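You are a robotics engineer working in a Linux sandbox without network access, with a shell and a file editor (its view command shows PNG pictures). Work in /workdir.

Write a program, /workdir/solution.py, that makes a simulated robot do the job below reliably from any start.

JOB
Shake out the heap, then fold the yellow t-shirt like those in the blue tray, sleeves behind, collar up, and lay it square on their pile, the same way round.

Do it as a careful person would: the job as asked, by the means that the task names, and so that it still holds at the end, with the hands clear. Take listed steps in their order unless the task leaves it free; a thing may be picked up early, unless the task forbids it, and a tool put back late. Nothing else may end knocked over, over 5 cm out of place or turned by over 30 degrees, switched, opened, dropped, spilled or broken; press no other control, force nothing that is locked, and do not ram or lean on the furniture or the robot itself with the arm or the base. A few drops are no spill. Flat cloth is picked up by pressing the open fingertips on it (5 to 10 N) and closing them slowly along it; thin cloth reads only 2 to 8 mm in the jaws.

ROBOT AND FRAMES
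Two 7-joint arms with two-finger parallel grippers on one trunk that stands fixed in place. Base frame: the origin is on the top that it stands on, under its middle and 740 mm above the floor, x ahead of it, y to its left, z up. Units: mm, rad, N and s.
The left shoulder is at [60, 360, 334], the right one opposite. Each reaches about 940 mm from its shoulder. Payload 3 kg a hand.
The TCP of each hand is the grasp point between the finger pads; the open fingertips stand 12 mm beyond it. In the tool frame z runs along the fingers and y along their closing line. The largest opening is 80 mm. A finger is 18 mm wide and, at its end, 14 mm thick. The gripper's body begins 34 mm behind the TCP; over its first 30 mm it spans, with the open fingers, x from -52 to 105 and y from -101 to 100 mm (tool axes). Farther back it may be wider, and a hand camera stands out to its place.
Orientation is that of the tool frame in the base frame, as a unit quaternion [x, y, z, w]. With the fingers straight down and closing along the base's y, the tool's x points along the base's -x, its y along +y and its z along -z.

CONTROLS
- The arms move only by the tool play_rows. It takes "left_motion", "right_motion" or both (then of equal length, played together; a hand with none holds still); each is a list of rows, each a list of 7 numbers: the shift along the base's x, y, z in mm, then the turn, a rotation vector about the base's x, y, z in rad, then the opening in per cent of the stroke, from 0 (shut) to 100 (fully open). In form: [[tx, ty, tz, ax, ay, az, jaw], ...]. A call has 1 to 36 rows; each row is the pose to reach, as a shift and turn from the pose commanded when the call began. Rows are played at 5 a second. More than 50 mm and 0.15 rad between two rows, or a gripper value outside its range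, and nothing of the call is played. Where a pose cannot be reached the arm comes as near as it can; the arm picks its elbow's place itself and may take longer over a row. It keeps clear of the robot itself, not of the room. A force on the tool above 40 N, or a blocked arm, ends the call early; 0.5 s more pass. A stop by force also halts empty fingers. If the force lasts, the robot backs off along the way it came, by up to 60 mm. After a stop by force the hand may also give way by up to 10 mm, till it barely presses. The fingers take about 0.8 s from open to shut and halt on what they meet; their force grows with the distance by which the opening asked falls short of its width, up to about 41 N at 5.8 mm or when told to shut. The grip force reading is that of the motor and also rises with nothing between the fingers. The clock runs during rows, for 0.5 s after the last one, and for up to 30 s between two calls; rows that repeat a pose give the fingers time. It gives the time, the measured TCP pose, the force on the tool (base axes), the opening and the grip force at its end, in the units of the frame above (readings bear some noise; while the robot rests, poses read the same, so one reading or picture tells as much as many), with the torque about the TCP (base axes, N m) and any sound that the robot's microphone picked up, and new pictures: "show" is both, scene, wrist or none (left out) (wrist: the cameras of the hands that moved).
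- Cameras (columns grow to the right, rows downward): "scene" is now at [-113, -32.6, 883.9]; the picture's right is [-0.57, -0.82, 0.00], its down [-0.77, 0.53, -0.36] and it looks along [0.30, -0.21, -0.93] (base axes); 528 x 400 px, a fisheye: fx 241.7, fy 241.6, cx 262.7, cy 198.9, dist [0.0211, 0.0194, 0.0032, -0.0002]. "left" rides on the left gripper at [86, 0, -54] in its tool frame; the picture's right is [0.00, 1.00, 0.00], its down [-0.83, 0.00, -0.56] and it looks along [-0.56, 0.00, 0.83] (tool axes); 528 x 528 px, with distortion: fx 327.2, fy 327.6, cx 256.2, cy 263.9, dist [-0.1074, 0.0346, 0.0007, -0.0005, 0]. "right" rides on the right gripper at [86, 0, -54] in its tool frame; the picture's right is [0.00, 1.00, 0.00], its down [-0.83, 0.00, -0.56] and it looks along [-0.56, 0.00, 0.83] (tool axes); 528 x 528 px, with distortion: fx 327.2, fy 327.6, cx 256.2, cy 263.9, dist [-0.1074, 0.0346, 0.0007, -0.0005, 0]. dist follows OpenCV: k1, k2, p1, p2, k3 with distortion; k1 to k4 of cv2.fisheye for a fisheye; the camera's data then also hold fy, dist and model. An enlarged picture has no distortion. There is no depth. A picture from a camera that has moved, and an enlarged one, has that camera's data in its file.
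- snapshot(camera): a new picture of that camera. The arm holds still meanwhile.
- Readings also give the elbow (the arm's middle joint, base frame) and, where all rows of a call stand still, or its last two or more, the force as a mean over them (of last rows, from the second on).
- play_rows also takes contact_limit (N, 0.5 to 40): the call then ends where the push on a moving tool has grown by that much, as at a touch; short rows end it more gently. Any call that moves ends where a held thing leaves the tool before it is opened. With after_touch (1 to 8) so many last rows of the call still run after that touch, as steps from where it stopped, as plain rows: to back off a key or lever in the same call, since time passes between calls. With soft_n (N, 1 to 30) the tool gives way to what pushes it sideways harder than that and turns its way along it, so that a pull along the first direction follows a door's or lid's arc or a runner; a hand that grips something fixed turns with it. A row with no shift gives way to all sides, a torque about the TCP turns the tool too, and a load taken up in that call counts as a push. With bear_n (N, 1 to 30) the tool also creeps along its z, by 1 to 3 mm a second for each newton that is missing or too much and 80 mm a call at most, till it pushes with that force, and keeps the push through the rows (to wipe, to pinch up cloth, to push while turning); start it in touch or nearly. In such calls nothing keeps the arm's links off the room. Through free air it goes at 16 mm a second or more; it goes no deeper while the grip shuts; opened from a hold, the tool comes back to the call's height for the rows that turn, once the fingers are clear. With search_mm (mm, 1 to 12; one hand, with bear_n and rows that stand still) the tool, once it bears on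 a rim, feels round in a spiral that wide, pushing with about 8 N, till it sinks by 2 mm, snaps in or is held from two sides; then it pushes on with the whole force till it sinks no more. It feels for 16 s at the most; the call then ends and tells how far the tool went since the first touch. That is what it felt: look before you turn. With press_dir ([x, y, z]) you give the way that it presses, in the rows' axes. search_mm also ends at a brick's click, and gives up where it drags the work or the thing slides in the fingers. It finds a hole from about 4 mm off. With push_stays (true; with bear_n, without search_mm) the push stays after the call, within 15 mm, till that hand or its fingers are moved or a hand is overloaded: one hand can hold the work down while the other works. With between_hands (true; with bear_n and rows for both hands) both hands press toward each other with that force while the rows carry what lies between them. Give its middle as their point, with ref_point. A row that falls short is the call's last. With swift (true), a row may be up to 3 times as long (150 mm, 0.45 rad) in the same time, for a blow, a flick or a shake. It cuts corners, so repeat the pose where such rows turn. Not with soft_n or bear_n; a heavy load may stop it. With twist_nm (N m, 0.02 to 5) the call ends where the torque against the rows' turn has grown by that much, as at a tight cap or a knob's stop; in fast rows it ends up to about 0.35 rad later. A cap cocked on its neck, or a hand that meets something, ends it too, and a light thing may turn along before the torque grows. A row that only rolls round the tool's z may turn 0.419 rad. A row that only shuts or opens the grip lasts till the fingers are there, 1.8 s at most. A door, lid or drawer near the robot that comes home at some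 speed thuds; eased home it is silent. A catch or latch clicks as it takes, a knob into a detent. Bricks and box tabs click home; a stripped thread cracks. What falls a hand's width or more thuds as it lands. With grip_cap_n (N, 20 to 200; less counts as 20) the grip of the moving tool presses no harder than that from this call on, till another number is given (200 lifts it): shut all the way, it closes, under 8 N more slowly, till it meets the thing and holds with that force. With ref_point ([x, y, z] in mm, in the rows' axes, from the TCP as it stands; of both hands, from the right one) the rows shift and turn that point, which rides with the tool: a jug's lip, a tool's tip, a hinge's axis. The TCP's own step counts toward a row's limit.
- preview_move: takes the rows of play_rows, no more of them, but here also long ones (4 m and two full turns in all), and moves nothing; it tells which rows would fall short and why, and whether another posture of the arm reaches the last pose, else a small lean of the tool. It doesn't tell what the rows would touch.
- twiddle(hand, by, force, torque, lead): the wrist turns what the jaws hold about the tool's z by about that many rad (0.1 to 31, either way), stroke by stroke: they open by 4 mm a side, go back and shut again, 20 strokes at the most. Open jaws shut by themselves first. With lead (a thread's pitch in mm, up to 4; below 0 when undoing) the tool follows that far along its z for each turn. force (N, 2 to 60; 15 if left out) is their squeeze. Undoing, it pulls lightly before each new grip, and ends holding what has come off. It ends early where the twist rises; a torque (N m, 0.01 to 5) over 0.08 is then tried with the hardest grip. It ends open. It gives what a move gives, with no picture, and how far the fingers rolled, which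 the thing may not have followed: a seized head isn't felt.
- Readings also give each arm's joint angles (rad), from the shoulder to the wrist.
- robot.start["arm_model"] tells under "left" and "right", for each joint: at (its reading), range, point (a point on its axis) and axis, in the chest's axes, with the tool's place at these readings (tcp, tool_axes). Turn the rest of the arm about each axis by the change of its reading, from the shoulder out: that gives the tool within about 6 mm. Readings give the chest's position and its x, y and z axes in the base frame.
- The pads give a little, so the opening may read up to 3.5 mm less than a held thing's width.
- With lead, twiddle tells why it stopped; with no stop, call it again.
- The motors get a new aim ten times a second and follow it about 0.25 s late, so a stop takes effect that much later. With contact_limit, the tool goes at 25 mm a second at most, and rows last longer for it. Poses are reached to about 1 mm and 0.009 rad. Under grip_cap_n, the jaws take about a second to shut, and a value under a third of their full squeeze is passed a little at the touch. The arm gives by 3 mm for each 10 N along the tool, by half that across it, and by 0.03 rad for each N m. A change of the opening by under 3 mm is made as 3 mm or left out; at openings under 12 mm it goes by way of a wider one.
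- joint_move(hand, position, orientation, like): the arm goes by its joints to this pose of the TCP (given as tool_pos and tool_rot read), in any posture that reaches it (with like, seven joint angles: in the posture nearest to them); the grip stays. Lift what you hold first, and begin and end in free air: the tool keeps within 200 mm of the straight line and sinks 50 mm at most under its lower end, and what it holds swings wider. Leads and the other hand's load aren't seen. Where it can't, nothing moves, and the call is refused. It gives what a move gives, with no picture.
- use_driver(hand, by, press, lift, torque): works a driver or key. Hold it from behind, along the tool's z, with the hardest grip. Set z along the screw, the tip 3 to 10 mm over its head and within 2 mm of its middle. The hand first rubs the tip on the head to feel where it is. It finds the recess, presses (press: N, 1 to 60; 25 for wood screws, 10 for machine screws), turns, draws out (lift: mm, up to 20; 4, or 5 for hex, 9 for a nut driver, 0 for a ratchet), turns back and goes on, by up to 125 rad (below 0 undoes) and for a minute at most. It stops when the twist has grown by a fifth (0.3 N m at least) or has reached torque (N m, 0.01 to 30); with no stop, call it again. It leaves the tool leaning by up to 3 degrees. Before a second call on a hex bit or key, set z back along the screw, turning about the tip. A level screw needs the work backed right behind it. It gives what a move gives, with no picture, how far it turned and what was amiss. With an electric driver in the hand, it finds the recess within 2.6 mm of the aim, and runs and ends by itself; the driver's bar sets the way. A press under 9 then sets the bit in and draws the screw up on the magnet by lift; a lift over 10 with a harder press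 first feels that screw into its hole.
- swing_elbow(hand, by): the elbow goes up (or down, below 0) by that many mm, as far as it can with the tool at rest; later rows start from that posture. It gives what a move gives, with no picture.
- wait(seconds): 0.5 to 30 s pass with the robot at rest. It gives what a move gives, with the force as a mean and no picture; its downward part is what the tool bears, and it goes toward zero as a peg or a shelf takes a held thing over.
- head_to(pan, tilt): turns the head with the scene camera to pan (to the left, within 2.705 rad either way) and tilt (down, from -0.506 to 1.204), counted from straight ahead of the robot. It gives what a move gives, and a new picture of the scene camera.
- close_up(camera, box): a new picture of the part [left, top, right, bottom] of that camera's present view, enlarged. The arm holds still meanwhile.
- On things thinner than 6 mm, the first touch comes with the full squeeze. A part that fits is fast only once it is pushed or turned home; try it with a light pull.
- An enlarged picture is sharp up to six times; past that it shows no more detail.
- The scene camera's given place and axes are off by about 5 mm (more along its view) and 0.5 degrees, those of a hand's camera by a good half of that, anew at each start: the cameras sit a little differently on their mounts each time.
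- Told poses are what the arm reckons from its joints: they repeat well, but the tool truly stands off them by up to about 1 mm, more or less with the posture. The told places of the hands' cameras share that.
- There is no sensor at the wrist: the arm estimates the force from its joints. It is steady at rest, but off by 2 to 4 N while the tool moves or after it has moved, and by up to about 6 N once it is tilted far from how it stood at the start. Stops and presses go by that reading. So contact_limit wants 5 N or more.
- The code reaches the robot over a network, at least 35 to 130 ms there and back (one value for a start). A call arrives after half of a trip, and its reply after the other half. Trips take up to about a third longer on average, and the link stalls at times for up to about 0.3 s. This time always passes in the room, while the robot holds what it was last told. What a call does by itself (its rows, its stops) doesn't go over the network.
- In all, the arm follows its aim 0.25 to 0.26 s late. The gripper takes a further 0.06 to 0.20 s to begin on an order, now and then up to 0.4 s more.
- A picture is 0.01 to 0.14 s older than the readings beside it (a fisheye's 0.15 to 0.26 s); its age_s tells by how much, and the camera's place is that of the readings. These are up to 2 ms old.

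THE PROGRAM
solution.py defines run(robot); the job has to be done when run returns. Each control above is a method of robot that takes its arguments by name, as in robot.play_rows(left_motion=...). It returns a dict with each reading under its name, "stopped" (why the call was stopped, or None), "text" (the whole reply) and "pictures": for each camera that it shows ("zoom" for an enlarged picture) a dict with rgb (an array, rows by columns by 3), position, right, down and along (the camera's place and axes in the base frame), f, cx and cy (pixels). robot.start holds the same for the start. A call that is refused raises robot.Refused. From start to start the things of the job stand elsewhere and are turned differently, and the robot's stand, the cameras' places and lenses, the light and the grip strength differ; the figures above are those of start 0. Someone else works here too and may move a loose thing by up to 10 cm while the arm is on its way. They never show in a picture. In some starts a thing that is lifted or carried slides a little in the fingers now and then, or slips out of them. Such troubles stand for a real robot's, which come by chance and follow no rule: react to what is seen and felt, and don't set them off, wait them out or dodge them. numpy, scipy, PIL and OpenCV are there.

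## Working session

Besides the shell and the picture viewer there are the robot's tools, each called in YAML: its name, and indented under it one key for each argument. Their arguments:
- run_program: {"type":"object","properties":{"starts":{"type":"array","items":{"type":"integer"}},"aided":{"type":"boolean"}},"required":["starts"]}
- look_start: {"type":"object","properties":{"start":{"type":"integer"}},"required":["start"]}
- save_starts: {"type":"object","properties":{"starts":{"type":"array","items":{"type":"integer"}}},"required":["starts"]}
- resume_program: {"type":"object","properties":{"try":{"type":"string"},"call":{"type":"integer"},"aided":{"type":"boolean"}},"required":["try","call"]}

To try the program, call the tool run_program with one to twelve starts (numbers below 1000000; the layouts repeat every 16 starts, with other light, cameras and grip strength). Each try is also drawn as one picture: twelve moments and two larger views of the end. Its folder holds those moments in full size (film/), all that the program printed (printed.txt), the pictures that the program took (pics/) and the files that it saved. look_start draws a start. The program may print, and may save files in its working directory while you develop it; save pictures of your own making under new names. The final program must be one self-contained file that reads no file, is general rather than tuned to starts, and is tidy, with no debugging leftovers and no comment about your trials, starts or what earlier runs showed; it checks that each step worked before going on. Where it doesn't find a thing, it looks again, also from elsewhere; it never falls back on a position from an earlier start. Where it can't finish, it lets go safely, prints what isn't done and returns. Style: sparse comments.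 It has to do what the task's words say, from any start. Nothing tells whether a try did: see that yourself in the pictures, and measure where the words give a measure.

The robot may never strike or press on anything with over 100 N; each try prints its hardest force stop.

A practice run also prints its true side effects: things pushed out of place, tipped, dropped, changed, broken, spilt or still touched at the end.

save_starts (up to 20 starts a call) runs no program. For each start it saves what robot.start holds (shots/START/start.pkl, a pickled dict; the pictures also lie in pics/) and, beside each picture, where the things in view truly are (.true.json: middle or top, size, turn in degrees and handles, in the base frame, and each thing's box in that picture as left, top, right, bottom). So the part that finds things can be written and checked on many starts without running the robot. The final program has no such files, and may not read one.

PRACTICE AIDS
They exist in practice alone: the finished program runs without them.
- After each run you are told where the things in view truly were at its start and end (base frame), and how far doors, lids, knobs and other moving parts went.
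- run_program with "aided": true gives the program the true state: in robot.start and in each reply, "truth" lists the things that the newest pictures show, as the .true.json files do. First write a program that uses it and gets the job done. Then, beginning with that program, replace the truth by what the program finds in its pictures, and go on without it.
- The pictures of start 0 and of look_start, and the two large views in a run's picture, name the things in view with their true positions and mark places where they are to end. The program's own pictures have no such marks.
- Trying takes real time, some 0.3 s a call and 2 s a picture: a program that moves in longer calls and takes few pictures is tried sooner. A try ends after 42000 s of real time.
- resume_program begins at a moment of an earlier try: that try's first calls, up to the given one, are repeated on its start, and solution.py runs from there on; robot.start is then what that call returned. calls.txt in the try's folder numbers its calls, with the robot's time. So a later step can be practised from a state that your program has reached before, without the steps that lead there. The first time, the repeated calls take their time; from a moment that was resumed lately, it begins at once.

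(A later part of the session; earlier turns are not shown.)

```bash
cd /workdir; cat src/c_job.py
```

```text
HANG = {hand: np.array([555.0, 70 * SIDE[hand], 740.0]) for hand in HANDS}
HOLD = np.array([540.0, 0.0, 480.0])
P = dict(bear=6, lroll=0, vlay=45.0, zlay=24, grip_u=145, in_sleeve=8, in_hem=5, sweep=25, cross="collar", cw=36, cover=8, czrel=32, csweep=25, cin=13, ku=0.0, kv=111.0, kw=48, kover=3, ktilt=18, kfloor=20, extra=140)  #DEV


def choose_place(table, outline, held, pairs, ways):
    """Where and which way to lay the shirt down, as a frame headed the way that the hands drag it.

    Points are (towards the left hand, along the drag). The outline has to be on the free top; held
    lists places of the hands that lay it, pairs those of later grips, for which the hands may swap.
    """
    grids = np.meshgrid(np.arange(100.0, 720, 20), np.arange(-340.0, 341, 20), np.arange(-80.0, 81, 10), ways)
    x, y, angle, way = (g.ravel() for g in grids)
    origin, ahead = np.c_[x, y], direction(angle)
    leftward, forward = left_of(ahead), ahead * way[:, None]

    def world(point):
        return origin + point[0] * leftward + point[1] * forward

    cost = 0.003 * np.sum((world((0, -200)) - [420, 0])**2, 1) + 0.05 * angle**2
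    for *point, weight in outline:
        cost += weight * np.maximum(25 - table.room(world(point)), 0)**2
    for left, right in held:
        cost += pair_cost(world(left), world(right))
    keep = np.argsort(cost)[:3000]
    origin, leftward, forward, cost = origin[keep], leftward[keep], forward[keep], cost[keep]
    for steps in pairs:
        places = [(world(a), world(b)) for a, b in steps]
        cost += np.minimum(sum(pair_cost(a, b) for a, b in places), sum(pair_cost(b, a) for a, b in places))
        cost += sum(0.5 * np.maximum(115 - table.from_pile(p), 0)**2 for p in places[0])
    best = np.argmin(cost)
    note("place", origin[best], int(heading(forward[best])), "cost", int(cost[best]))  #DEV
    return Frame(origin[best], heading(forward[best])), leftward[best]


def share_out(*steps):
    """Which hand takes which of two points, given their places over a move."""
    straight = sum(pair_cost(a, b) for a, b in steps) <= sum(pair_cost(b, a) for a, b in steps)
    return dict(zip(HANDS, (0, 1) if straight else (1, 0)))


def outermost(blob, towards, outward, inset, among=None):
    """Edge point, facing outward, next to the farthest spot towards a side that lies that far inside."""
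    depth = cv2.distanceTransform(blob.mask.astype(np.uint8), cv2.DIST_L2, 5) * blob.view.res
    spots = blob.view.points(depth >= inset)
    if among is not None:
        spots = spots[among(spots)]
    if not len(spots):
        raise Setback("there is no edge to take")
    return edge_from(blob, spots[np.argmax(spots @ towards)], outward)


def edge_from(blob, spot, outward):
    line = spot + np.arange(0.0, 300)[:, None] * outward
    return line[np.argmin(blob.holds(line))]


def crossing(rays):
    """The point nearest to several (start, direction) rays."""
    sums = [np.eye(3) - np.outer(along, along) for _, along in rays]
    return np.linalg.solve(sum(sums), sum(m @ start for m, (start, _) in zip(sums, rays)))


def ray_to(picture, point):
    start = np.asarray(picture["position"], float)
    return start, unit(point - start)


class Job:
    def __init__(self, robot):
        self.arms = Arms(robot)
        self.scene = self.table = self.pile = self.pile_size = self.pile_top = self.pile_hand = None
        self.shirt_at = None
        self.lays = 0

    # Looking

    def waiting(self, hand):
        return at((520, 400 * SIDE[hand], 380), (-30 * SIDE[hand], 0, 0))

    def look_down(self, centre, height, hands=HANDS, back=60.0):
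        """A picture from a hand camera above a place, the other hand keeping out of the way."""
        choices = []
        for hand in hands:
            yaw = azimuth(hand, centre)
            for behind in np.arange(-200.0, 360, 20):
                turn = vec(yaw, min(22 - np.degrees(np.arctan2(behind, height)), 35), 0)
                place = vec(centre - behind * direction(yaw), height) - rotation(turn).apply([86, 0, -54])
                strain = wrist_strain(hand, place, -turn[1]) + max(330 - radius(hand, place), 0)
                strain += 0.1 * abs(behind - back) + 0.02 * abs(radius(hand, centre) - 480)
                choices.append((strain, hand, place, turn))
        _, hand, place, turn = min(choices, key=lambda c: c[0])
        self.arms.move({hand: [at(place, turn)], OTHER[hand]: [self.waiting(OTHER[hand])]})
        return self.arms.picture(hand)

    def overview(self, attempt=0):
        """A picture of the whole top; later attempts take it with the head and the arms elsewhere."""
        aside = (400, 400, 140)[attempt % 3]
        self.arms.move({h: [at((520, aside * SIDE[h], 380), (-30 * SIDE[h], 0, 0))] for h in HANDS})
        self.scene = self.arms.call("head_to", pan=(0.0, 0.6, -0.6, 0.3)[attempt % 4], tilt=0.95)["pictures"]["scene"]
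        return self.scene

    def survey(self):
        for attempt in range(6):
            piles = find_piles(View.level(self.overview(attempt), (450, 0), (650, 1000), z=24, res=4))
            if piles and self.measure_pile(piles[0].centre):
                if attempt:
                    self.overview()
                self.table = Table(View.level(self.scene, (450, 0), (650, 950), z=0, res=4), self.pile)
                note("edges", [(int(heading(n)), int(o)) for n, o in self.table.edges])  #DEV
                self.shirt_at = self.spot_shirt(self.scene)
                return
        raise Setback("the tray with the pile was not found")

    def measure_pile(self, centre):
        """Place, size and height of the pile, the height from two views of its motif."""
        self.pile_hand = min(HANDS, key=lambda h: radius(h, centre))
        rays = []
        for height, back in ((450, 330), (450, 330), (400, -100), (400, -100)):
            if len(rays) == (back < 0):
                picture = self.look_down(centre, height, [self.pile_hand], back)
                for pile in find_piles(View.level(picture, centre, (320, 320), z=24))[:1]:
                    centre = pile.centre
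                    if pile.whole and pile.shows_motif:
                        self.pile, self.pile_size = collar_frame(pile)
                        rays.append(ray_to(picture, vec(pile.motif.mean(0), 24)))
        if len(rays) == 2:
            self.pile_top = float(np.clip(crossing(rays)[2], 15, 120))
            pile = find_piles(View.level(picture, centre, (320, 320), z=self.pile_top - 15))[0]
            self.pile, self.pile_size = pile.box(self.pile.angle)
            note("pile", self.pile.origin.round(), round(wrap(self.pile.angle)), self.pile_size.round(), "top", round(self.pile_top, 1), "rays", round(np.degrees(np.arccos(rays[0][1] @ rays[1][1]))))  #DEV
        return len(rays) == 2

    def loose_cloths(self, view):
        off_pile = self.table.from_pile(view.grid()) > 14
        return [b for b in view.cloths(6000, off_pile) if self.table.room(b.centre) > -130]

    def spot_shirt(self, scene):
        cloths = self.loose_cloths(View.level(scene, (450, 0), (650, 950), z=30, res=4))
        return cloths[0].centre if cloths else None

    def see_shirt(self, height=620.0, z=3.0):
        """The whole shirt as a hand camera sees it from above."""
        for attempt in range(5):
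            if self.shirt_at is None:
                self.shirt_at = self.spot_shirt(self.overview(attempt))
            if self.shirt_at is not None:
                picture = self.look_down(self.shirt_at, height)
                cloths = self.loose_cloths(View.level(picture, self.shirt_at, (400, 400), z))
                self.shirt_at = (cloths[0].outline.min(0) + cloths[0].outline.max(0)) / 2 if cloths else None
                if cloths and (cloths[0].whole or attempt > 1):
                    return cloths[0]
                height = max(height, 620.0)
        raise Setback("the shirt was not found")

    # Gripping

    def pinch(self, edges, outward, yaws, width=36, over=3, tilt=4, thickness=4):
        """Take the cloth at these edge points; a hand that comes up empty tries again farther in."""
        grips, empty = {}, dict(edges)
        for attempt in range(3):
            idle = {h: [self.waiting(h)] for h in HANDS if h not in edges}
            grips.update(self.press_and_shut(empty, outward, yaws, width + 6 * attempt, over - 7 * attempt,
                                             tilt / (1 + attempt), thickness, idle))
            empty = {h: e for h, e in edges.items() if not self.arms.holds(h)}
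            for hand in edges:  #DEV
                peek(self, "pinch", hand)  #DEV
            if not empty:
                return grips
            note("MISSED", list(empty))  #DEV
            self.arms.move({h: [at(self.arms.place(h) + 25 * UP)] for h in empty}, EASY)
        raise Setback("the cloth could not be pinched")

    def press_and_shut(self, edges, outward, yaws, width, over, tilt, thickness, idle):
        """The inner finger rests on the cloth while the outer one, tilted down to the table, sweeps the edge in."""
        arms = self.arms
        approach, sweep, grips = dict(idle), {}, {}
        for hand, edge in edges.items():
            out = outward[hand]
            turn = tilted(leaning(hand, vec(edge, TIP), yaws[hand], level=True), -out, tilt)
            tip = rotation(turn).apply([0, 0, TIP])[:2]
            across = out * np.cos(np.radians(tilt))
            grips[hand] = edge + min(over, self.table.room(edge) - FINGER) * out - width * across
            clear = max(thickness - (width + FINGER) * np.sin(np.radians(tilt)), 0) + 2
            start, end = (vec(grips[hand] + gap / 2 * across - tip, drop_to_tips(turn, gap) + clear) for gap in (width, 1.5 * thickness))
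            approach[hand] = [at(hover(hand, start, 110), turn, width), at(start + 25 * UP), at(start, rows=2)]
            sweep[hand] = [at(rows=3), at(end, jaw=1.5 * thickness, rows=5)]
        arms.move(approach)
        with suppress(ForceStop):
            arms.move(sweep, EASY, bear_n=P["bear"], press_dir=[0, 0, -1])
        for _ in range(3):
            with suppress(ForceStop):
                arms.move({h: [at(arms.place(h) + 2 * UP, jaw=0), at(arms.place(h) + 7 * UP, rows=2)] for h in edges}, EASY)
                break
        return grips

    def check_grip(self, *hands):
        for hand in hands:
            if not self.arms.holds(hand):
                raise Setback(f"the {hand} hand has no cloth")

    def release(self, hands, opening, sweep=(0.0, 0.0)):
        paths = {}
        for hand in hands:
            place = self.arms.aim[hand][:3] + vec(sweep, 0)
            paths[hand] = [at(jaw=opening), at(place, rows=3)][:1 + np.any(sweep)] + [at(place + 25 * UP), at(hover(hand, place, place[2] + 70))]
        self.arms.move(paths, EASY)

    def free_yaws(self, hand, place, yaws):
        """Those yaws, each in its usable turn and the best first, that keep the hand off the robot's feet."""
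        middle = easy_yaw(hand, place)
        yaws = middle + wrap(np.asarray(yaws, float) - middle)
        body = balls(np.array([vec(place, 0, yaw, 0, 0) for yaw in yaws]))[:, :5, :2]
        gaps = np.minimum(radius(hand, body) - 190, np.linalg.norm(body - POST, axis=-1) - 125).min(1)
        off = np.abs(yaws - middle)
        cost = 0.2 * off + 4 * np.maximum(off - 135, 0) + 2 * np.maximum(-gaps, 0)
        return yaws[np.argsort(cost)], np.sort(cost)

    # Shaking out

    def take_up(self, blob, attempt):
        """Take the heap by its top, or a flatter tangle by a corner, and hang it up."""
        arms = self.arms
        if blob.area < 60000 and attempt < 2:
            hand = min(HANDS, key=lambda h: abs(radius(h, blob.centre) - 480))
            place = vec(blob.centre, (62, 32)[attempt])
            yaws, _ = self.free_yaws(hand, blob.centre, easy_yaw(hand, place) + np.arange(0, 360, 30))
            paths = [[at(place + 90 * UP, leaning(hand, place, yaw), 48), at(place)] for yaw in yaws[:4]]
            path = next((p for p in paths if arms.can_reach({hand: p})), paths[0])
            arms.move({hand: [path[0], at()], OTHER[hand]: [self.waiting(OTHER[hand])]})
            arms.move({hand: [path[1], at(jaw=0)]}, EASY)
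            self.check_grip(hand)
        else:
            costs = np.array([reach_cost(h, blob.outline) for h in HANDS])
            far = np.linalg.norm(blob.outline - blob.centre, axis=1) - np.sqrt(costs.min(0))
            far -= 3 * np.maximum(30 - self.table.room(blob.outline), 0) + np.maximum(115 - self.table.from_pile(blob.outline), 0)
            corner = blob.outline[np.argmax(far)]
            hand = min(HANDS, key=lambda h: abs(radius(h, corner) - 480))
            outward = unit(corner - blob.centre)
            yaw = self.free_yaws(hand, corner, heading(outward) + np.array([90, -90]))[0][0]
            self.pinch({hand: corner}, {hand: outward}, {hand: yaw}, 40, -6, 0, 7)
        above = vec(arms.place(hand)[:2], 480)
        self.hang_up(hand, [at(above, leaning(hand, above, arms.aim[hand][3]))])
        return hand

    def hang_up(self, holder, first=()):
        catcher = OTHER[holder]
        side = SIDE[catcher]
        ready = at(HANG[holder] + [115, 245 * side, -400], (-115 * side, -80, 0), 80)
        self.arms.move({holder: [*first, at(HANG[holder], (45 * side, -40, 0)), at()],
                        catcher: [*[self.waiting(catcher) for _ in first], ready]}, 90.0)
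        self.check_grip(holder)

    def sight_tip(self, catcher, near):
        """A ray to the cloth just above the lowest tip of the hanging shirt."""
        picture = self.arms.picture(catcher)
        sideways = left_of(unit(near[:2] - np.asarray(picture["position"])[:2]))
        view = View.upright(picture, near, sideways, 200, 120, 560)
        cloths = [b for b in view.cloths(1500) if abs(b.centre[0]) < 130]
        if not cloths:
            raise Setback("the hanging shirt was not seen")
        points = cloths[0].points
        tip = points[np.argmin(points[:, 1])]
        band = points[(np.abs(points[:, 1] - tip[1] - 24) < 5) & (np.abs(points[:, 0] - tip[0]) < 45)]
        spot = view.origin + vec(band[:, 0].mean(), tip[1] + 24) @ view.axes
        draw("tip", cloths[0], marks=[vec(band[:, 0].mean(), tip[1] + 24)], upright=True)  #DEV
        return ray_to(picture, spot), spot

    def catch_tip(self, holder):
        """The free hand takes the lowest tip of the hanging shirt; gives the distance between the grips."""
        arms, catcher = self.arms, OTHER[holder]
        side, hang = SIDE[catcher], HANG[holder]
        for attempt in range(3):
            if attempt:
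                arms.move({catcher: [at(arms.place(catcher) + [0, 150 * side, 0], jaw=80)]})
                self.hang_up(holder)
            first, spot = self.sight_tip(catcher, hang)
            arms.move({catcher: [at((spot[0], hang[1] + 165 * side, spot[2] + 15), (-90 * side, -90, 0))]})
            second, spot = self.sight_tip(catcher, vec(spot[0], hang[1]))
< truncated lines 282-303 >
...rs."""
        self.shirt_at = None
        holder = self.take_up(blob, attempt)
        length = self.catch_tip(holder)
        for _ in range(3):
            holder = self.hand_over(holder, length)
            length = self.catch_tip(holder)
            note("length", round(length))  #DEV
            if length > 410:
                break
        half = (length - 8) / 2
        self.hold_out(half, [])
        s = SIDE[OTHER[holder]]
        outline = [(half, 0, 1), (-half, 0, 1), (0, -285, 2), (-138 * s, -305, 1), (205 * s, -126, 2), (-70 * s, -340, 0.3)]
        held = [((half, v), (-half, v)) for v in (0, -340)]
        frame, leftward = choose_place(self.table, outline, held, [[((0, -270), (195 * s, -120))]], (1, -1))
        self.lay(frame, leftward, half, 300)
        self.shirt_at = frame.world(0, -150)

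    def hold_out(self, half, first):
        """Hold the shirt stretched between the hands."""
        self.arms.move({h: [*[w[h] for w in first], at(HOLD + [0, half * SIDE[h], 0], (-90 * SIDE[h], -10, 0)), at()]
                        for h in HANDS}, BRISK)
        self.check_grip(*HANDS)

    def shake(self, along):
        places = {h: self.arms.aim[h][:3] for h in HANDS}
        strokes = ((45, 45), (-40, -15), (45, 45), (-40, -15), (0, 0), (0, 0))
        self.arms.move({h: [at(places[h] + vec(ahead * along, up)) for ahead, up in strokes] for h in HANDS}, 140.0)
        self.check_grip(*HANDS)
        peek(self, "held")  #DEV

    def lay(self, frame, leftward, half, depth, trail=0):
        """Shake the hanging shirt and draw it onto the table so that it trails flat behind the hands.

        Fingers that trail by some angle tip the collar forward.
        """
        ends = {h: frame.origin + half * SIDE[h] * leftward for h in HANDS}
        yaws = back_to_back(ends)

        def waypoint(hand, behind, z, trail):
            place = vec(ends[hand] - behind * frame.along, z)
            if trail:
                return at(place, trailing(hand, place, yaws[hand], -frame.along, trail))
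            return at(place, leaning(hand, place, yaws[hand], level=z < 100))

        self.arms.move({h: [waypoint(h, depth + 20, depth + 90, trail)] for h in HANDS}, BRISK)
        self.shake(frame.along)
        self.arms.move({h: [waypoint(h, depth + 40, depth + 35, 0.7 * trail), waypoint(h, depth - 40, depth - 35, 0.5 * trail),
                            waypoint(h, 0, P["zlay"], 0)] for h in HANDS}, P["vlay"])
        self.check_grip(*HANDS)
        self.release(HANDS, 44)

    def lift_edge(self, fit, points, outward):
        """Pinch two points of one edge and hold the shirt out by them; gives half their distance and the edge's way."""
        self.shirt_at = None
        edges = {h: points[k] for h, k in share_out(points).items()}
        yaws = back_to_back(edges)
        ahead = direction(yaws["left"] + 90)
        way = np.sign(ahead @ outward)
        draw("edge", fit.blob, fit, points)  #DEV
        grips = self.pinch(edges, dict.fromkeys(HANDS, way * ahead), yaws)
        half = np.linalg.norm(grips["left"] - grips["right"]) / 2 + 2
        above = {h: vec(g - 60 * way * ahead, 230) for h, g in grips.items()}
        self.hold_out(half, [{h: at(p, leaning(h, p, yaws[h])) for h, p in above.items()}])
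        return half, way

    def spread(self, half, held_at, way):
        """Lay the held shirt where it can be folded; held_at is the place of the grips along the shirt."""
        by_hem = held_at < -SHIRT_LENGTH / 2
        depth = -held_at if by_hem else SHIRT_LENGTH + held_at

        def spot(u, v):
            return u, held_at - v if by_hem else v - held_at

        outline = [(*spot(s * u, v), weight) for s in (1, -1) for u, v, weight in
                   ((60, 10, 4), (130, -40, 1), (260, -105, 4), (205, -188, 1), (170, -420, 4), (160, -300, 1), (0, -420, 1))]
        outline += [(s * 100, -depth - 35, 0.2) for s in (1, -1)]
        held = [((half, v), (-half, v)) for v in (0, -depth - 37)]
        sides = [[(spot(s * 215, -120), spot(s * 135, -400)), (spot(-s * 25, -120), spot(s * 55, -400))] for s in (1, -1)]
        ends = [[(spot(75, v), spot(-75, v)) for v in (-35, -340)]]
        frame, leftward = choose_place(self.table, outline, held, sides + ends, (way,))
        self.lay(frame, leftward, half, depth, 0 if by_hem else P["lroll"])
        self.shirt_at = frame.world(*spot(0, -SHIRT_LENGTH / 2))

    def lay_by_shoulders(self, fit):
        """Lift the shirt by its shoulders, shake it and spread it with its motif underneath."""
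        v = -10 - 0.42 * (P["grip_u"] - 62)
        half, _ = self.lift_edge(fit, [fit.edge_near(s * P["grip_u"], v) for s in (-1, 1)], fit.frame.along)
        chest = HOLD - 110 * UP
        view = View.upright(self.arms.enlarged(self.scene, chest, 230), chest, (0, 1), 260, 40, HOLD[2])
        cloths = view.cloths()
        if not cloths:
            raise Setback("the held shirt was not seen")
        draw("face", cloths[0], upright=True)  #DEV
        self.spread(half, v - 25, -1 if cloths[0].shows_motif else 1)

    def lay_by_hem(self, fit):
        """The same by the hem's corners, which leaves collar and sleeves trailing flat."""
        down = -fit.frame.along
        points = [outermost(fit.blob, down + s * fit.frame.across, down, 17) for s in (-1, 1)]
        half, way = self.lift_edge(fit, points, down)
        self.spread(half, 28 - SHIRT_LENGTH, -way if fit.blob.shows_motif else way)

    # Folding

    def turn_over(self, points, outward, creases, heights, sweep, slides=(0,), **grip):
        """Fold two edge points over creases that lie that far along outward, and let go at those heights.

        Where the hands would end too near the robot, the cloth is first drawn outward by one of the slides.
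        """
        points = np.array(points)
        mirrored = points - 2 * (points @ outward - creases)[:, None] * outward
        slide = min(slides, key=lambda d: 3 * d + min(sum(pair_cost(*(p + d * outward)[::k]) for p in (points, mirrored)) for k in (1, -1)))
        share = share_out(points, mirrored + slide * outward)
        edges = {h: points[k] for h, k in share.items()}
        apart = left_of(outward) * np.sign(left_of(outward) @ (edges["left"] - edges["right"]))
        yaws = back_to_back({"left": apart, "right": -apart})
        grips = self.pinch(edges, dict.fromkeys(HANDS, outward), yaws, **grip)
        paths = {}
        for hand, grip in grips.items():
            crease, height = creases[share[hand]], heights[share[hand]]
            arm = max(grip @ outward - crease, 15)
            hinge = grip - (grip @ outward - crease - slide) * outward
            top = max(0.65 * arm, 26) + TIP + 4
            arc = [(0.75 * arm, 0.7 * top + 5), (0, top), (-0.75 * arm, max(0.7 * top + 5, height + 3)), (-arm, height)]
            paths[hand] = []
            for along, z in [(arm - 3, 45)] * (slide > 0) + arc:
                place = vec(hinge + along * outward, z)
                paths[hand].append(at(place, leaning(hand, place, yaws[hand], level=along > 0), rows=2))
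        self.arms.move(paths, EASY)
        note("slide", slide); peek(self, "over")  #DEV
        self.check_grip(*HANDS)
        self.release(HANDS, 40, -sweep * outward)
        return slide

    def fold_side(self, fit, side, crease, height):
        frame, blob = fit.frame, fit.blob
        outward = side * frame.across
        sleeve = outermost(blob, outward + 0.15 * frame.along, outward, 17, lambda p: frame.local(p)[:, 1] > -215)
        hem = outermost(blob, outward - frame.along, outward, 17)
        draw("side", blob, fit, [sleeve, hem])  #DEV
        crease += frame.origin @ outward
        self.turn_over([sleeve, hem], outward, [crease - P["in_sleeve"], crease - P["in_hem"]], [height, 22], P["sweep"])

    def fold_sides(self, fit):
        width, length = self.pile_size
        frame = fit.frame
        self.shirt_at = frame.world(0, -SHIRT_LENGTH / 2)
        self.fold_side(fit, 1, width / 2, 23)
        fit = ShirtFit(self.see_shirt())
        note("fit %.2f yoke %.2f body %.2f" % (fit.overlap, fit.yoke, fit.body), fit.frame.origin.round() - frame.origin.round(), round(wrap(fit.frame.angle - frame.angle)))  #DEV
        if np.linalg.norm(fit.frame.origin - frame.origin) > 25 or abs(wrap(fit.frame.angle - frame.angle)) > 8:
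            fit.frame = frame
        self.fold_side(fit, -1, width / 2, 28)
        return frame

    def fold_across(self, frame):
        width, length = self.pile_size
        strip = self.see_shirt(z=6)
        profile(strip, frame)  #DEV
        frame, size = strip.box(frame.angle)
        note("strip", size.round())  #DEV
        end = 1 if P["cross"] == "collar" else -1
        outward = end * frame.along
        points = [edge_from(strip, frame.world(s * (width / 2 - 24), 0), outward) for s in (-1, 1)]
        draw("strip", strip, marks=points)  #DEV
        crease = frame.world(0, size[1] / 2 - length - P["cin"]) @ outward
        slide = self.turn_over(points, outward, [crease] * 2, [P["czrel"]] * 2, P["csweep"], range(0, 141, 20), width=P["cw"], over=P["cover"], tilt=8, thickness=7)
        self.shirt_at = frame.world(0, end * (slide - 100))
        return frame.angle + (180 if end > 0 else 0)

    # Stacking

    def stack(self, angle):
        arms, hand, pile = self.arms, self.pile_hand, self.pile
        parcel = self.see_shirt(450, z=10)
        frame, size = parcel.box(angle)
        note("parcel", size.round(), round(wrap(frame.angle)), frame.origin.round()); draw("parcel", parcel); peek(self, "parcel", point=vec(frame.origin, 10), half=170)  #DEV
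        choices = []
        for side in (1, -1):
            corner = unit(np.array([side * P["ku"], -P["kv"]]))
            outward, landing = frame.world(*corner) - frame.origin, pile.world(*corner) - pile.origin
            edge = outermost(parcel, outward, outward, 12) if P["ku"] and P["kv"] else edge_from(parcel, frame.origin, outward)
            target = pile.world(0, P["kw"] - P["kover"] - self.pile_size[1] / 2)
            for yaw in heading(outward) + np.array([90, -90]):
                (pick,), (cost,) = self.free_yaws(hand, edge, [yaw])
                (put,), (more,) = self.free_yaws(hand, target, [yaw + pile.angle - frame.angle])
                cost += more + np.sqrt(reach_cost(hand, edge) + reach_cost(hand, target)) + 0.1 * abs(put - pick)
                choices.append((cost, edge, outward, landing, target, pick, put))
        cost, edge, outward, landing, target, pick, put = min(choices, key=lambda c: c[0])
        note("carry cost", int(cost), edge.round(), target.round(), int(pick), int(put))  #DEV
        grip = self.pinch({hand: edge}, {hand: outward}, {hand: pick}, P["kw"], P["kover"], P["ktilt"], 12)[hand]
        depth = np.max((grip - parcel.outline) @ outward)
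        floor = self.pile_top + TIP + P["kfloor"]

        def waypoint(spot, z, yaw):
            return at(vec(spot, z), leaning(hand, vec(spot, z), yaw, level=z < floor + 30))

        arms.move({hand: [waypoint(grip - 0.1 * depth * outward, 0.4 * depth + TIP, pick)]}, 30.0)
        peek(self, "lifting", half=160); peek(self, "lifting", hand)  #DEV
        arms.move({hand: [waypoint(grip - 0.55 * depth * outward, depth + TIP, pick),
                          waypoint(grip - 0.7 * depth * outward, floor + depth + 45, pick)]}, EASY)
        peek(self, "lifted", half=200); peek_other(self, hand)  #DEV
        start = target - (depth + P["extra"]) * landing
        arms.move({hand: [waypoint(start, floor + depth + 20, put)]}, EASY)
        peek(self, "carried", half=200)  #DEV
        self.check_grip(hand)
        arms.move({hand: [waypoint(start, depth + 35, put), waypoint(start + 45 * landing, depth - 10, put),
                          waypoint(target - (depth - 10) * landing, floor + 45, put)]}, 30.0)
        peek(self, "edge", half=200)  #DEV
        arms.move({hand: [waypoint(target - 90 * landing, floor + 12, put), waypoint(target, floor, put)]}, 30.0)
        peek(self, "placed", half=180)  #DEV
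        opened = arms.aim[hand][:3] + vec(P["kw"] / 2 * landing, 0)
        arms.move({hand: [at(opened, jaw=P["kw"] + 10, rows=5), at(), at(opened + 80 * UP)]}, EASY)
        picture = self.look_down(pile.origin, 420, [hand], 0)
        final = (find_piles(View.level(picture, pile.origin, (250, 250), z=self.pile_top, res=1)) + [None])[0]
        draw("final", final, marks=[pile.world(u * 94, v * 114) for u in (1, -1) for v in (1, -1)])  #DEV
        arms.move({hand: [self.waiting(hand)]})
        peek(self, "final", point=vec(pile.origin, 40), half=170)  #DEV

    # The whole job

    def let_go(self):
        """Put down whatever is held, on the free top, and lift the hands clear."""
        arms = self.arms
        holding = [h for h in HANDS if arms.holds(h) and arms.place(h)[2] > 150]
        try:
            if holding:
                free = [h for h in HANDS if h != holding[0]]
                arms.move({h: [at(jaw=80)] for h in free})
                arms.move({h: [self.waiting(h)] for h in free})
                arms.move({holding[0]: [at((450, 0, 500), (-60 * SIDE[holding[0]], 0, 0)), at((330, 0, 110))]}, BRISK)
        except Setback as why:
            print("Could not put the shirt down:", why)
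        try:
            arms.move({h: [at(jaw=60)] for h in HANDS})
            arms.move({h: [at(vec(arms.place(h)[:2], max(arms.place(h)[2], 200)))] for h in HANDS})
        except Setback as why:
            print("Could not lift the hands:", why)
        self.shirt_at = None

    def advance(self, misses):
        """Look at the shirt and take the next step that its state calls for; True once it is stacked."""
        if self.table is None:
            self.survey()
        blob = self.see_shirt()
        fit = ShirtFit(blob) if blob.area > 60000 else None
        note("shirt area", int(blob.area), blob.shows_motif, fit and "fit %.2f yoke %.2f body %.2f" % (fit.overlap, fit.yoke, fit.body)); draw("state", blob, fit)  #DEV
        if fit is None or fit.overlap < 0.82 or fit.yoke + fit.body < 0.8:
            if fit is None:
                blob = self.loose_cloths(View.level(blob.view.picture, blob.centre, (300, 300), z=40))[0]
            self.shake_out(blob, misses)
        elif fit.body < 0.6 or blob.shows_motif or (fit.overlap < 0.95 or fit.yoke < 0.7) and self.lays < 2:
            self.lay_by_shoulders(fit)
            self.lays += 1
        else:
            self.stack(self.fold_across(self.fold_sides(fit)))
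            return True
        return False


def run(robot):
    job = Job(robot)
    misses = 0
    for _ in range(12):
        try:
            if job.advance(misses):
                return
            misses = 0
        except Setback as why:
            print("Trying again:", why)
            note("SETBACK", why); setback_hook(job)  #DEV
            misses += 1
            job.let_go()
    print("Not done: the shirt is not folded on the pile.")
```

```bash
cd /workdir; sed -n 278,306p src/c_job.py; echo -----; cat src/b_move.py
```

```text
                self.hang_up(holder)
            first, spot = self.sight_tip(catcher, hang)
            arms.move({catcher: [at((spot[0], hang[1] + 165 * side, spot[2] + 15), (-90 * side, -90, 0))]})
            second, spot = self.sight_tip(catcher, vec(spot[0], hang[1]))
            tip = crossing([first, second])
            tip[:2] = hang[:2] + np.clip(tip[:2] - hang[:2], -90, 90)
            note("tip", tip.round()); peek(self, "hang")  #DEV
            turn = (-90 * side, -102, 0)
            arms.move({catcher: [at(tip + [0, 80 * side, 0], turn), at(tip - [0, 4 * side, 0], rows=3), at(jaw=0)]}, EASY)
            peek(self, "caught", catcher)  #DEV
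            self.check_grip(holder)
            if arms.holds(catcher):
                return np.linalg.norm(arms.place(holder) - arms.place(catcher))
        raise Setback("the lowest tip was not caught")

    def hand_over(self, holder, length):
        catcher = OTHER[holder]
        self.arms.move({catcher: [at((575, 0.4 * length * SIDE[catcher], 520), (-70 * SIDE[catcher], -55, 0))],
                        holder: [at((575, 0.4 * length * SIDE[holder], 470), (-70 * SIDE[holder], -40, 0))]}, 90.0)
        self.check_grip(catcher)
        self.arms.move({holder: [at(jaw=80)]})
        self.hang_up(catcher)
        return catcher

    def shake_out(self, blob, attempt):
        """From corner to corner the shirt hangs open; laid down so, it shows its shoulders."""
        self.shirt_at = None
        holder = self.take_up(blob, attempt)
        length = self.catch_tip(holder)
-----


FAST, BRISK, EASY, SLOW = 115.0, 70.0, 45.0, 14.0  # mm a row
FINGERS_DOWN = Rotation.from_quat([0, 1, 0, 0])
TIP, FINGER = 12.0, 14.0
UPPER_ARM, FOREARM = 327.0, 393.0
# Balls (x, y, z, radius) that fill the hand and wrist, in the tool frame.
HAND_BALLS = np.array([(0, 0, -10, 28), (0, 68, -70, 38), (0, -68, -70, 38), (0, 0, -70, 42),
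                       (80, 0, -70, 35), (0, 0, -150, 50), (0, 0, -220, 54)], float)


def at(place=None, turn=None, jaw=None, rows=1):
    """A waypoint: TCP place, (yaw, pitch, roll) from fingers down, opening in mm. What is left out stays."""
    blank = [np.nan] * 3
    return vec(blank if place is None else place, blank if turn is None else turn, np.nan if jaw is None else jaw, rows)


def rotation(turn):
    return Rotation.from_euler("ZYX", turn, degrees=True) * FINGERS_DOWN


def drop_to_tips(turn, opening):
    """How far the lowest corner of the fingertips lies below the TCP."""
    corners = [(x, y * (opening / 2 + FINGER), TIP) for x in (-9, 9) for y in (-1, 1)]
    return -rotation(turn).apply(corners)[:, 2].min()


def tilted(turn, towards, degrees):
    """That turn, rolled so that the fingers point that much towards a side."""
    return vec(turn[:2], degrees * np.sign(left_of(direction(turn[0])) @ towards))


def balls(poses):
    return poses[:, None, :3] + np.einsum("nij,bj->nbi", rotation(poses[:, 3:6]).as_matrix(), HAND_BALLS[:, :3])


def radius(hand, place):
    return np.linalg.norm(place[..., :2] - SHOULDER[hand], axis=-1)


def azimuth(hand, place):
    return heading(place[..., :2] - SHOULDER[hand])


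def easy_yaw(hand, place):
    """The yaw that leaves the last joint in the middle of its range."""
    return azimuth(hand, place) - 45 * SIDE[hand]


def wrist_strain(hand, place, lean):
    """How far the wrist is out of easy range or too straight, or the elbow behind its base, at an outward lean."""
    a = np.radians(lean)
    out = radius(hand, place) - 207 * np.sin(a) - 88 * np.cos(a)
    up = place[2] + 207 * np.cos(a) - 88 * np.sin(a) - 333
    span = np.hypot(out, up)
    bend = np.arccos(np.clip((UPPER_ARM**2 + span**2 - FOREARM**2) / (2 * UPPER_ARM * span), -1, 1))
    elbow_out, elbow_up = (UPPER_ARM * f(np.arctan2(up, out) + bend) for f in (np.cos, np.sin))
    wrist = np.degrees(np.arctan2(up - elbow_up, out - elbow_out)) + 78 - lean
    return (np.maximum(span - 680, 0) + np.maximum(250 - span, 0) + np.maximum(-40 - elbow_out, 0)
            + 0.5 * np.maximum(14 - wrist, 0))


def leaning(hand, place, yaw, level=False):
    """The turn with that yaw, leant no more than reach needs; level keeps both fingertips at one height."""
    leans = np.arange(-30.0, 46, 2)
    lean = np.radians(leans[np.argmin(wrist_strain(hand, place, leans) + 0.05 * np.abs(leans))])
    ahead, aside = np.sin(lean) * direction(azimuth(hand, place) - yaw)
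    roll = np.degrees(np.arcsin(aside))
    return vec(yaw, -np.degrees(np.arctan2(ahead, np.cos(lean))), np.clip(roll, -5, 5) if level else roll)


def hover(hand, place, z):
    """The point at that height over a place, or as near to it as the arm gets with ease."""
    outward = unit(place[:2] - SHOULDER[hand])
    return vec(place[:2] + outward * max(340 - radius(hand, place), 0), z)


def trailing(hand, place, yaw, backward, most):
    """The turn with that yaw whose fingers roll towards backward, by as much of that angle as reach allows."""
    rolls = np.arange(0.0, most + 1, 2.5)
    share = backward @ direction(azimuth(hand, place))
    leans = np.degrees(np.arctan(np.tan(np.radians(rolls)) * share))
    roll = rolls[np.argmin(wrist_strain(hand, place + 25 * UP, leans) - 0.3 * rolls)]
    return vec(yaw, 0, roll * np.sign(left_of(direction(yaw)) @ backward))


def reach_cost(hand, place):
    r = radius(hand, place)
    return (0.04 * np.maximum(430 - r, 0)**2 + 0.3 * np.maximum(335 - r, 0)**2 + 3 * np.maximum(285 - r, 0)**2
            + 3 * np.maximum(r - 745, 0)**2 + 2 * np.maximum(175 - np.linalg.norm(place - POST, axis=-1), 0)**2)


def pair_cost(left, right):
    """Grows as two hands get out of easy reach or into the way of each other's arm."""
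    apart = np.linalg.norm(left - right, axis=-1)
    cost = reach_cost("left", left) + reach_cost("right", right)
    for hand, own, other in (("left", left, right), ("right", right, left)):
        arm = unit(own - SHOULDER[hand])
        aside = -SIDE[hand] * np.sum((other - own) * left_of(arm), -1)
        clear = np.where(np.sum((other - own) * arm, -1) > 0, apart, aside)
        cost = cost + np.maximum(np.minimum(0.95 * apart, 220) - clear, 0)**2
    return cost


def back_to_back(places):
    """Yaws that point the cameras away from each other, the jaws closing across the line between the hands."""
    yaw = wrap(heading(places["left"][:2] - places["right"][:2]) - 90)
    return {"left": yaw - 90, "right": yaw + 90}


class ForceStop(Setback):
    """The robot ended a move early."""


class Arms:
    def __init__(self, robot):
        self.robot, self.state = robot, robot.start
        self.aim = {}
        for hand in HANDS:
            self.reset(hand)

    def reset(self, hand):
        turn = (self.turn(hand) * FINGERS_DOWN.inv()).as_euler("ZYX", degrees=True)
        self.aim[hand] = vec(self.place(hand), turn, min(self.gap(hand), 80))

    def place(self, hand):
        return np.array(self.state[hand + "_tool_pos"], float)

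    def turn(self, hand):
        return Rotation.from_quat(self.state[hand + "_tool_rot"])

    def gap(self, hand):
        return self.state[hand + "_finger_gap"]

    def holds(self, hand):
        return self.aim[hand][6] == 0 and self.gap(hand) > 0.6

    def call(self, name, **arguments):
        try:
            reply = getattr(self.robot, name)(**arguments)
        except self.robot.Refused as refusal:
            raise Setback(f"{name} was refused: {refusal}") from refusal
        if "left_tool_pos" in reply:
            self.state = reply
        return reply

    def picture(self, camera):
        picture = self.call("snapshot", camera=camera)["pictures"][camera]
        return dict(picture, last_row=350) if camera in HANDS else picture

    def enlarged(self, scene, point, half):
        """A close-up of the scene camera around a point."""
        middle = project(scene, point[None])[0]
        reach = np.clip(half * scene["f"] / np.linalg.norm(point - scene["position"]), 30, 190)
        rows, columns = scene["rgb"].shape[:2]
        middle = np.clip(middle, reach, [columns - reach, rows - reach])
        box = [int(b) for b in (*(middle - reach), *(middle + reach))]
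        return self.call("close_up", camera="scene", box=box)["pictures"]["zoom"]

    def plan(self, paths, step):
        """One pose a row for each hand, the hands passing their waypoints together."""
        poses = {hand: self.aim[hand][None] for hand in paths}
        for k in range(max(map(len, paths.values()))):
            lines, rows = {}, 1
            for hand, path in paths.items():
                start, waypoint = poses[hand][-1], path[k] if k < len(path) else at()
                line = np.linspace(start, np.where(np.isnan(waypoint[:7]), start, waypoint[:7]), 121)
                r = radius(hand, line)
                least = np.minimum(min(r[0], r[-1]), np.interp(line[:, 2], (150, 400), (345, 440)))
                line[:, :2] += unit(line[:, :2] - SHOULDER[hand]) * np.maximum(least - r, 0)[:, None]
                change = 120 * np.diff(line, axis=0)
                rows = max(rows, waypoint[7], np.linalg.norm(change[:, :3], axis=1).max() / step,
                           np.linalg.norm(change[0, 3:6]) / (6.8 * max(1, step / EASY)))
                lines[hand] = line
            picks = np.linspace(0, 120, int(np.ceil(rows - 1e-6)) + 1)[1:]
            for hand, line in lines.items():
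                poses[hand] = np.vstack([poses[hand], np.array([np.interp(picks, range(121), c) for c in line.T]).T])
        return {hand: p[1:] for hand, p in poses.items()}

    def rows(self, poses):
        return {hand + "_motion": np.c_[p[:, :3] - self.place(hand),
                                        (rotation(p[:, 3:6]) * self.turn(hand).inv()).as_rotvec(),
                                        np.clip(p[:, 6] / 0.8, 0, 100)].tolist() for hand, p in poses.items()}

    def hand_gap(self, poses):
        left, right = (balls(poses.get(hand, self.aim[hand][None])) for hand in HANDS)
        sizes = HAND_BALLS[:, 3]
        return np.min(np.linalg.norm(left[:, :, None] - right[:, None], axis=-1) - sizes[:, None] - sizes)

    def can_reach(self, paths):
        poses = self.plan(paths, 140.0)
        rows = {name: r[:36] for name, r in self.rows(poses).items()}
        try:
            return "every row is in reach" in self.call("preview_move", **rows)["text"]
        except Setback:
            return False

    def move(self, paths, step=FAST, **options):
        poses = self.plan(paths, step)
        if self.hand_gap(poses) < min(5, self.hand_gap({}) - 1):
            return self.move_in_turn(paths, step)
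        if step > EASY:
            options["swift"] = True
        while len(next(iter(poses.values()))):
            turned = np.max([np.abs(p[:, 3:6] - self.aim[hand][3:6]).sum(1) for hand, p in poses.items()], 0)
            count = min(36, int(np.argmax(np.r_[turned, 999] > 170)))
            self.play({hand: p[:count] for hand, p in poses.items()}, options)
            poses = {hand: p[count:] for hand, p in poses.items()}

    def move_in_turn(self, paths, step):
        clear = [hand for hand in paths if self.hand_gap(self.plan({hand: paths[hand]}, step)) > 5]
        if len(paths) < 2 or not clear or any(map(self.holds, HANDS)):
            raise Setback("the hands would meet")
        for hand in (clear[0], OTHER[clear[0]]):
            self.move({hand: paths[hand]}, step)

    def play(self, poses, options):
        reply = self.call("play_rows", **self.rows(poses), **options)
        short = False
        for hand, p in poses.items():
            p = np.vstack([self.aim[hand], p])
            miss = (np.linalg.norm(p[:, :3] - self.place(hand), axis=1)
                    + 100 * (rotation(p[:, 3:6]) * self.turn(hand).inv()).magnitude())
            if miss[-1] > 22 or reply["stopped"]:
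                nearest = p[len(p) - 1 - np.argmin(miss[::-1])]
                self.aim[hand], short = vec(self.place(hand), nearest[3:]), True
            else:
                self.aim[hand] = p[-1]
        if short:
            raise ForceStop(reply["stopped"]) if reply["stopped"] else Setback("a pose was out of reach")
```

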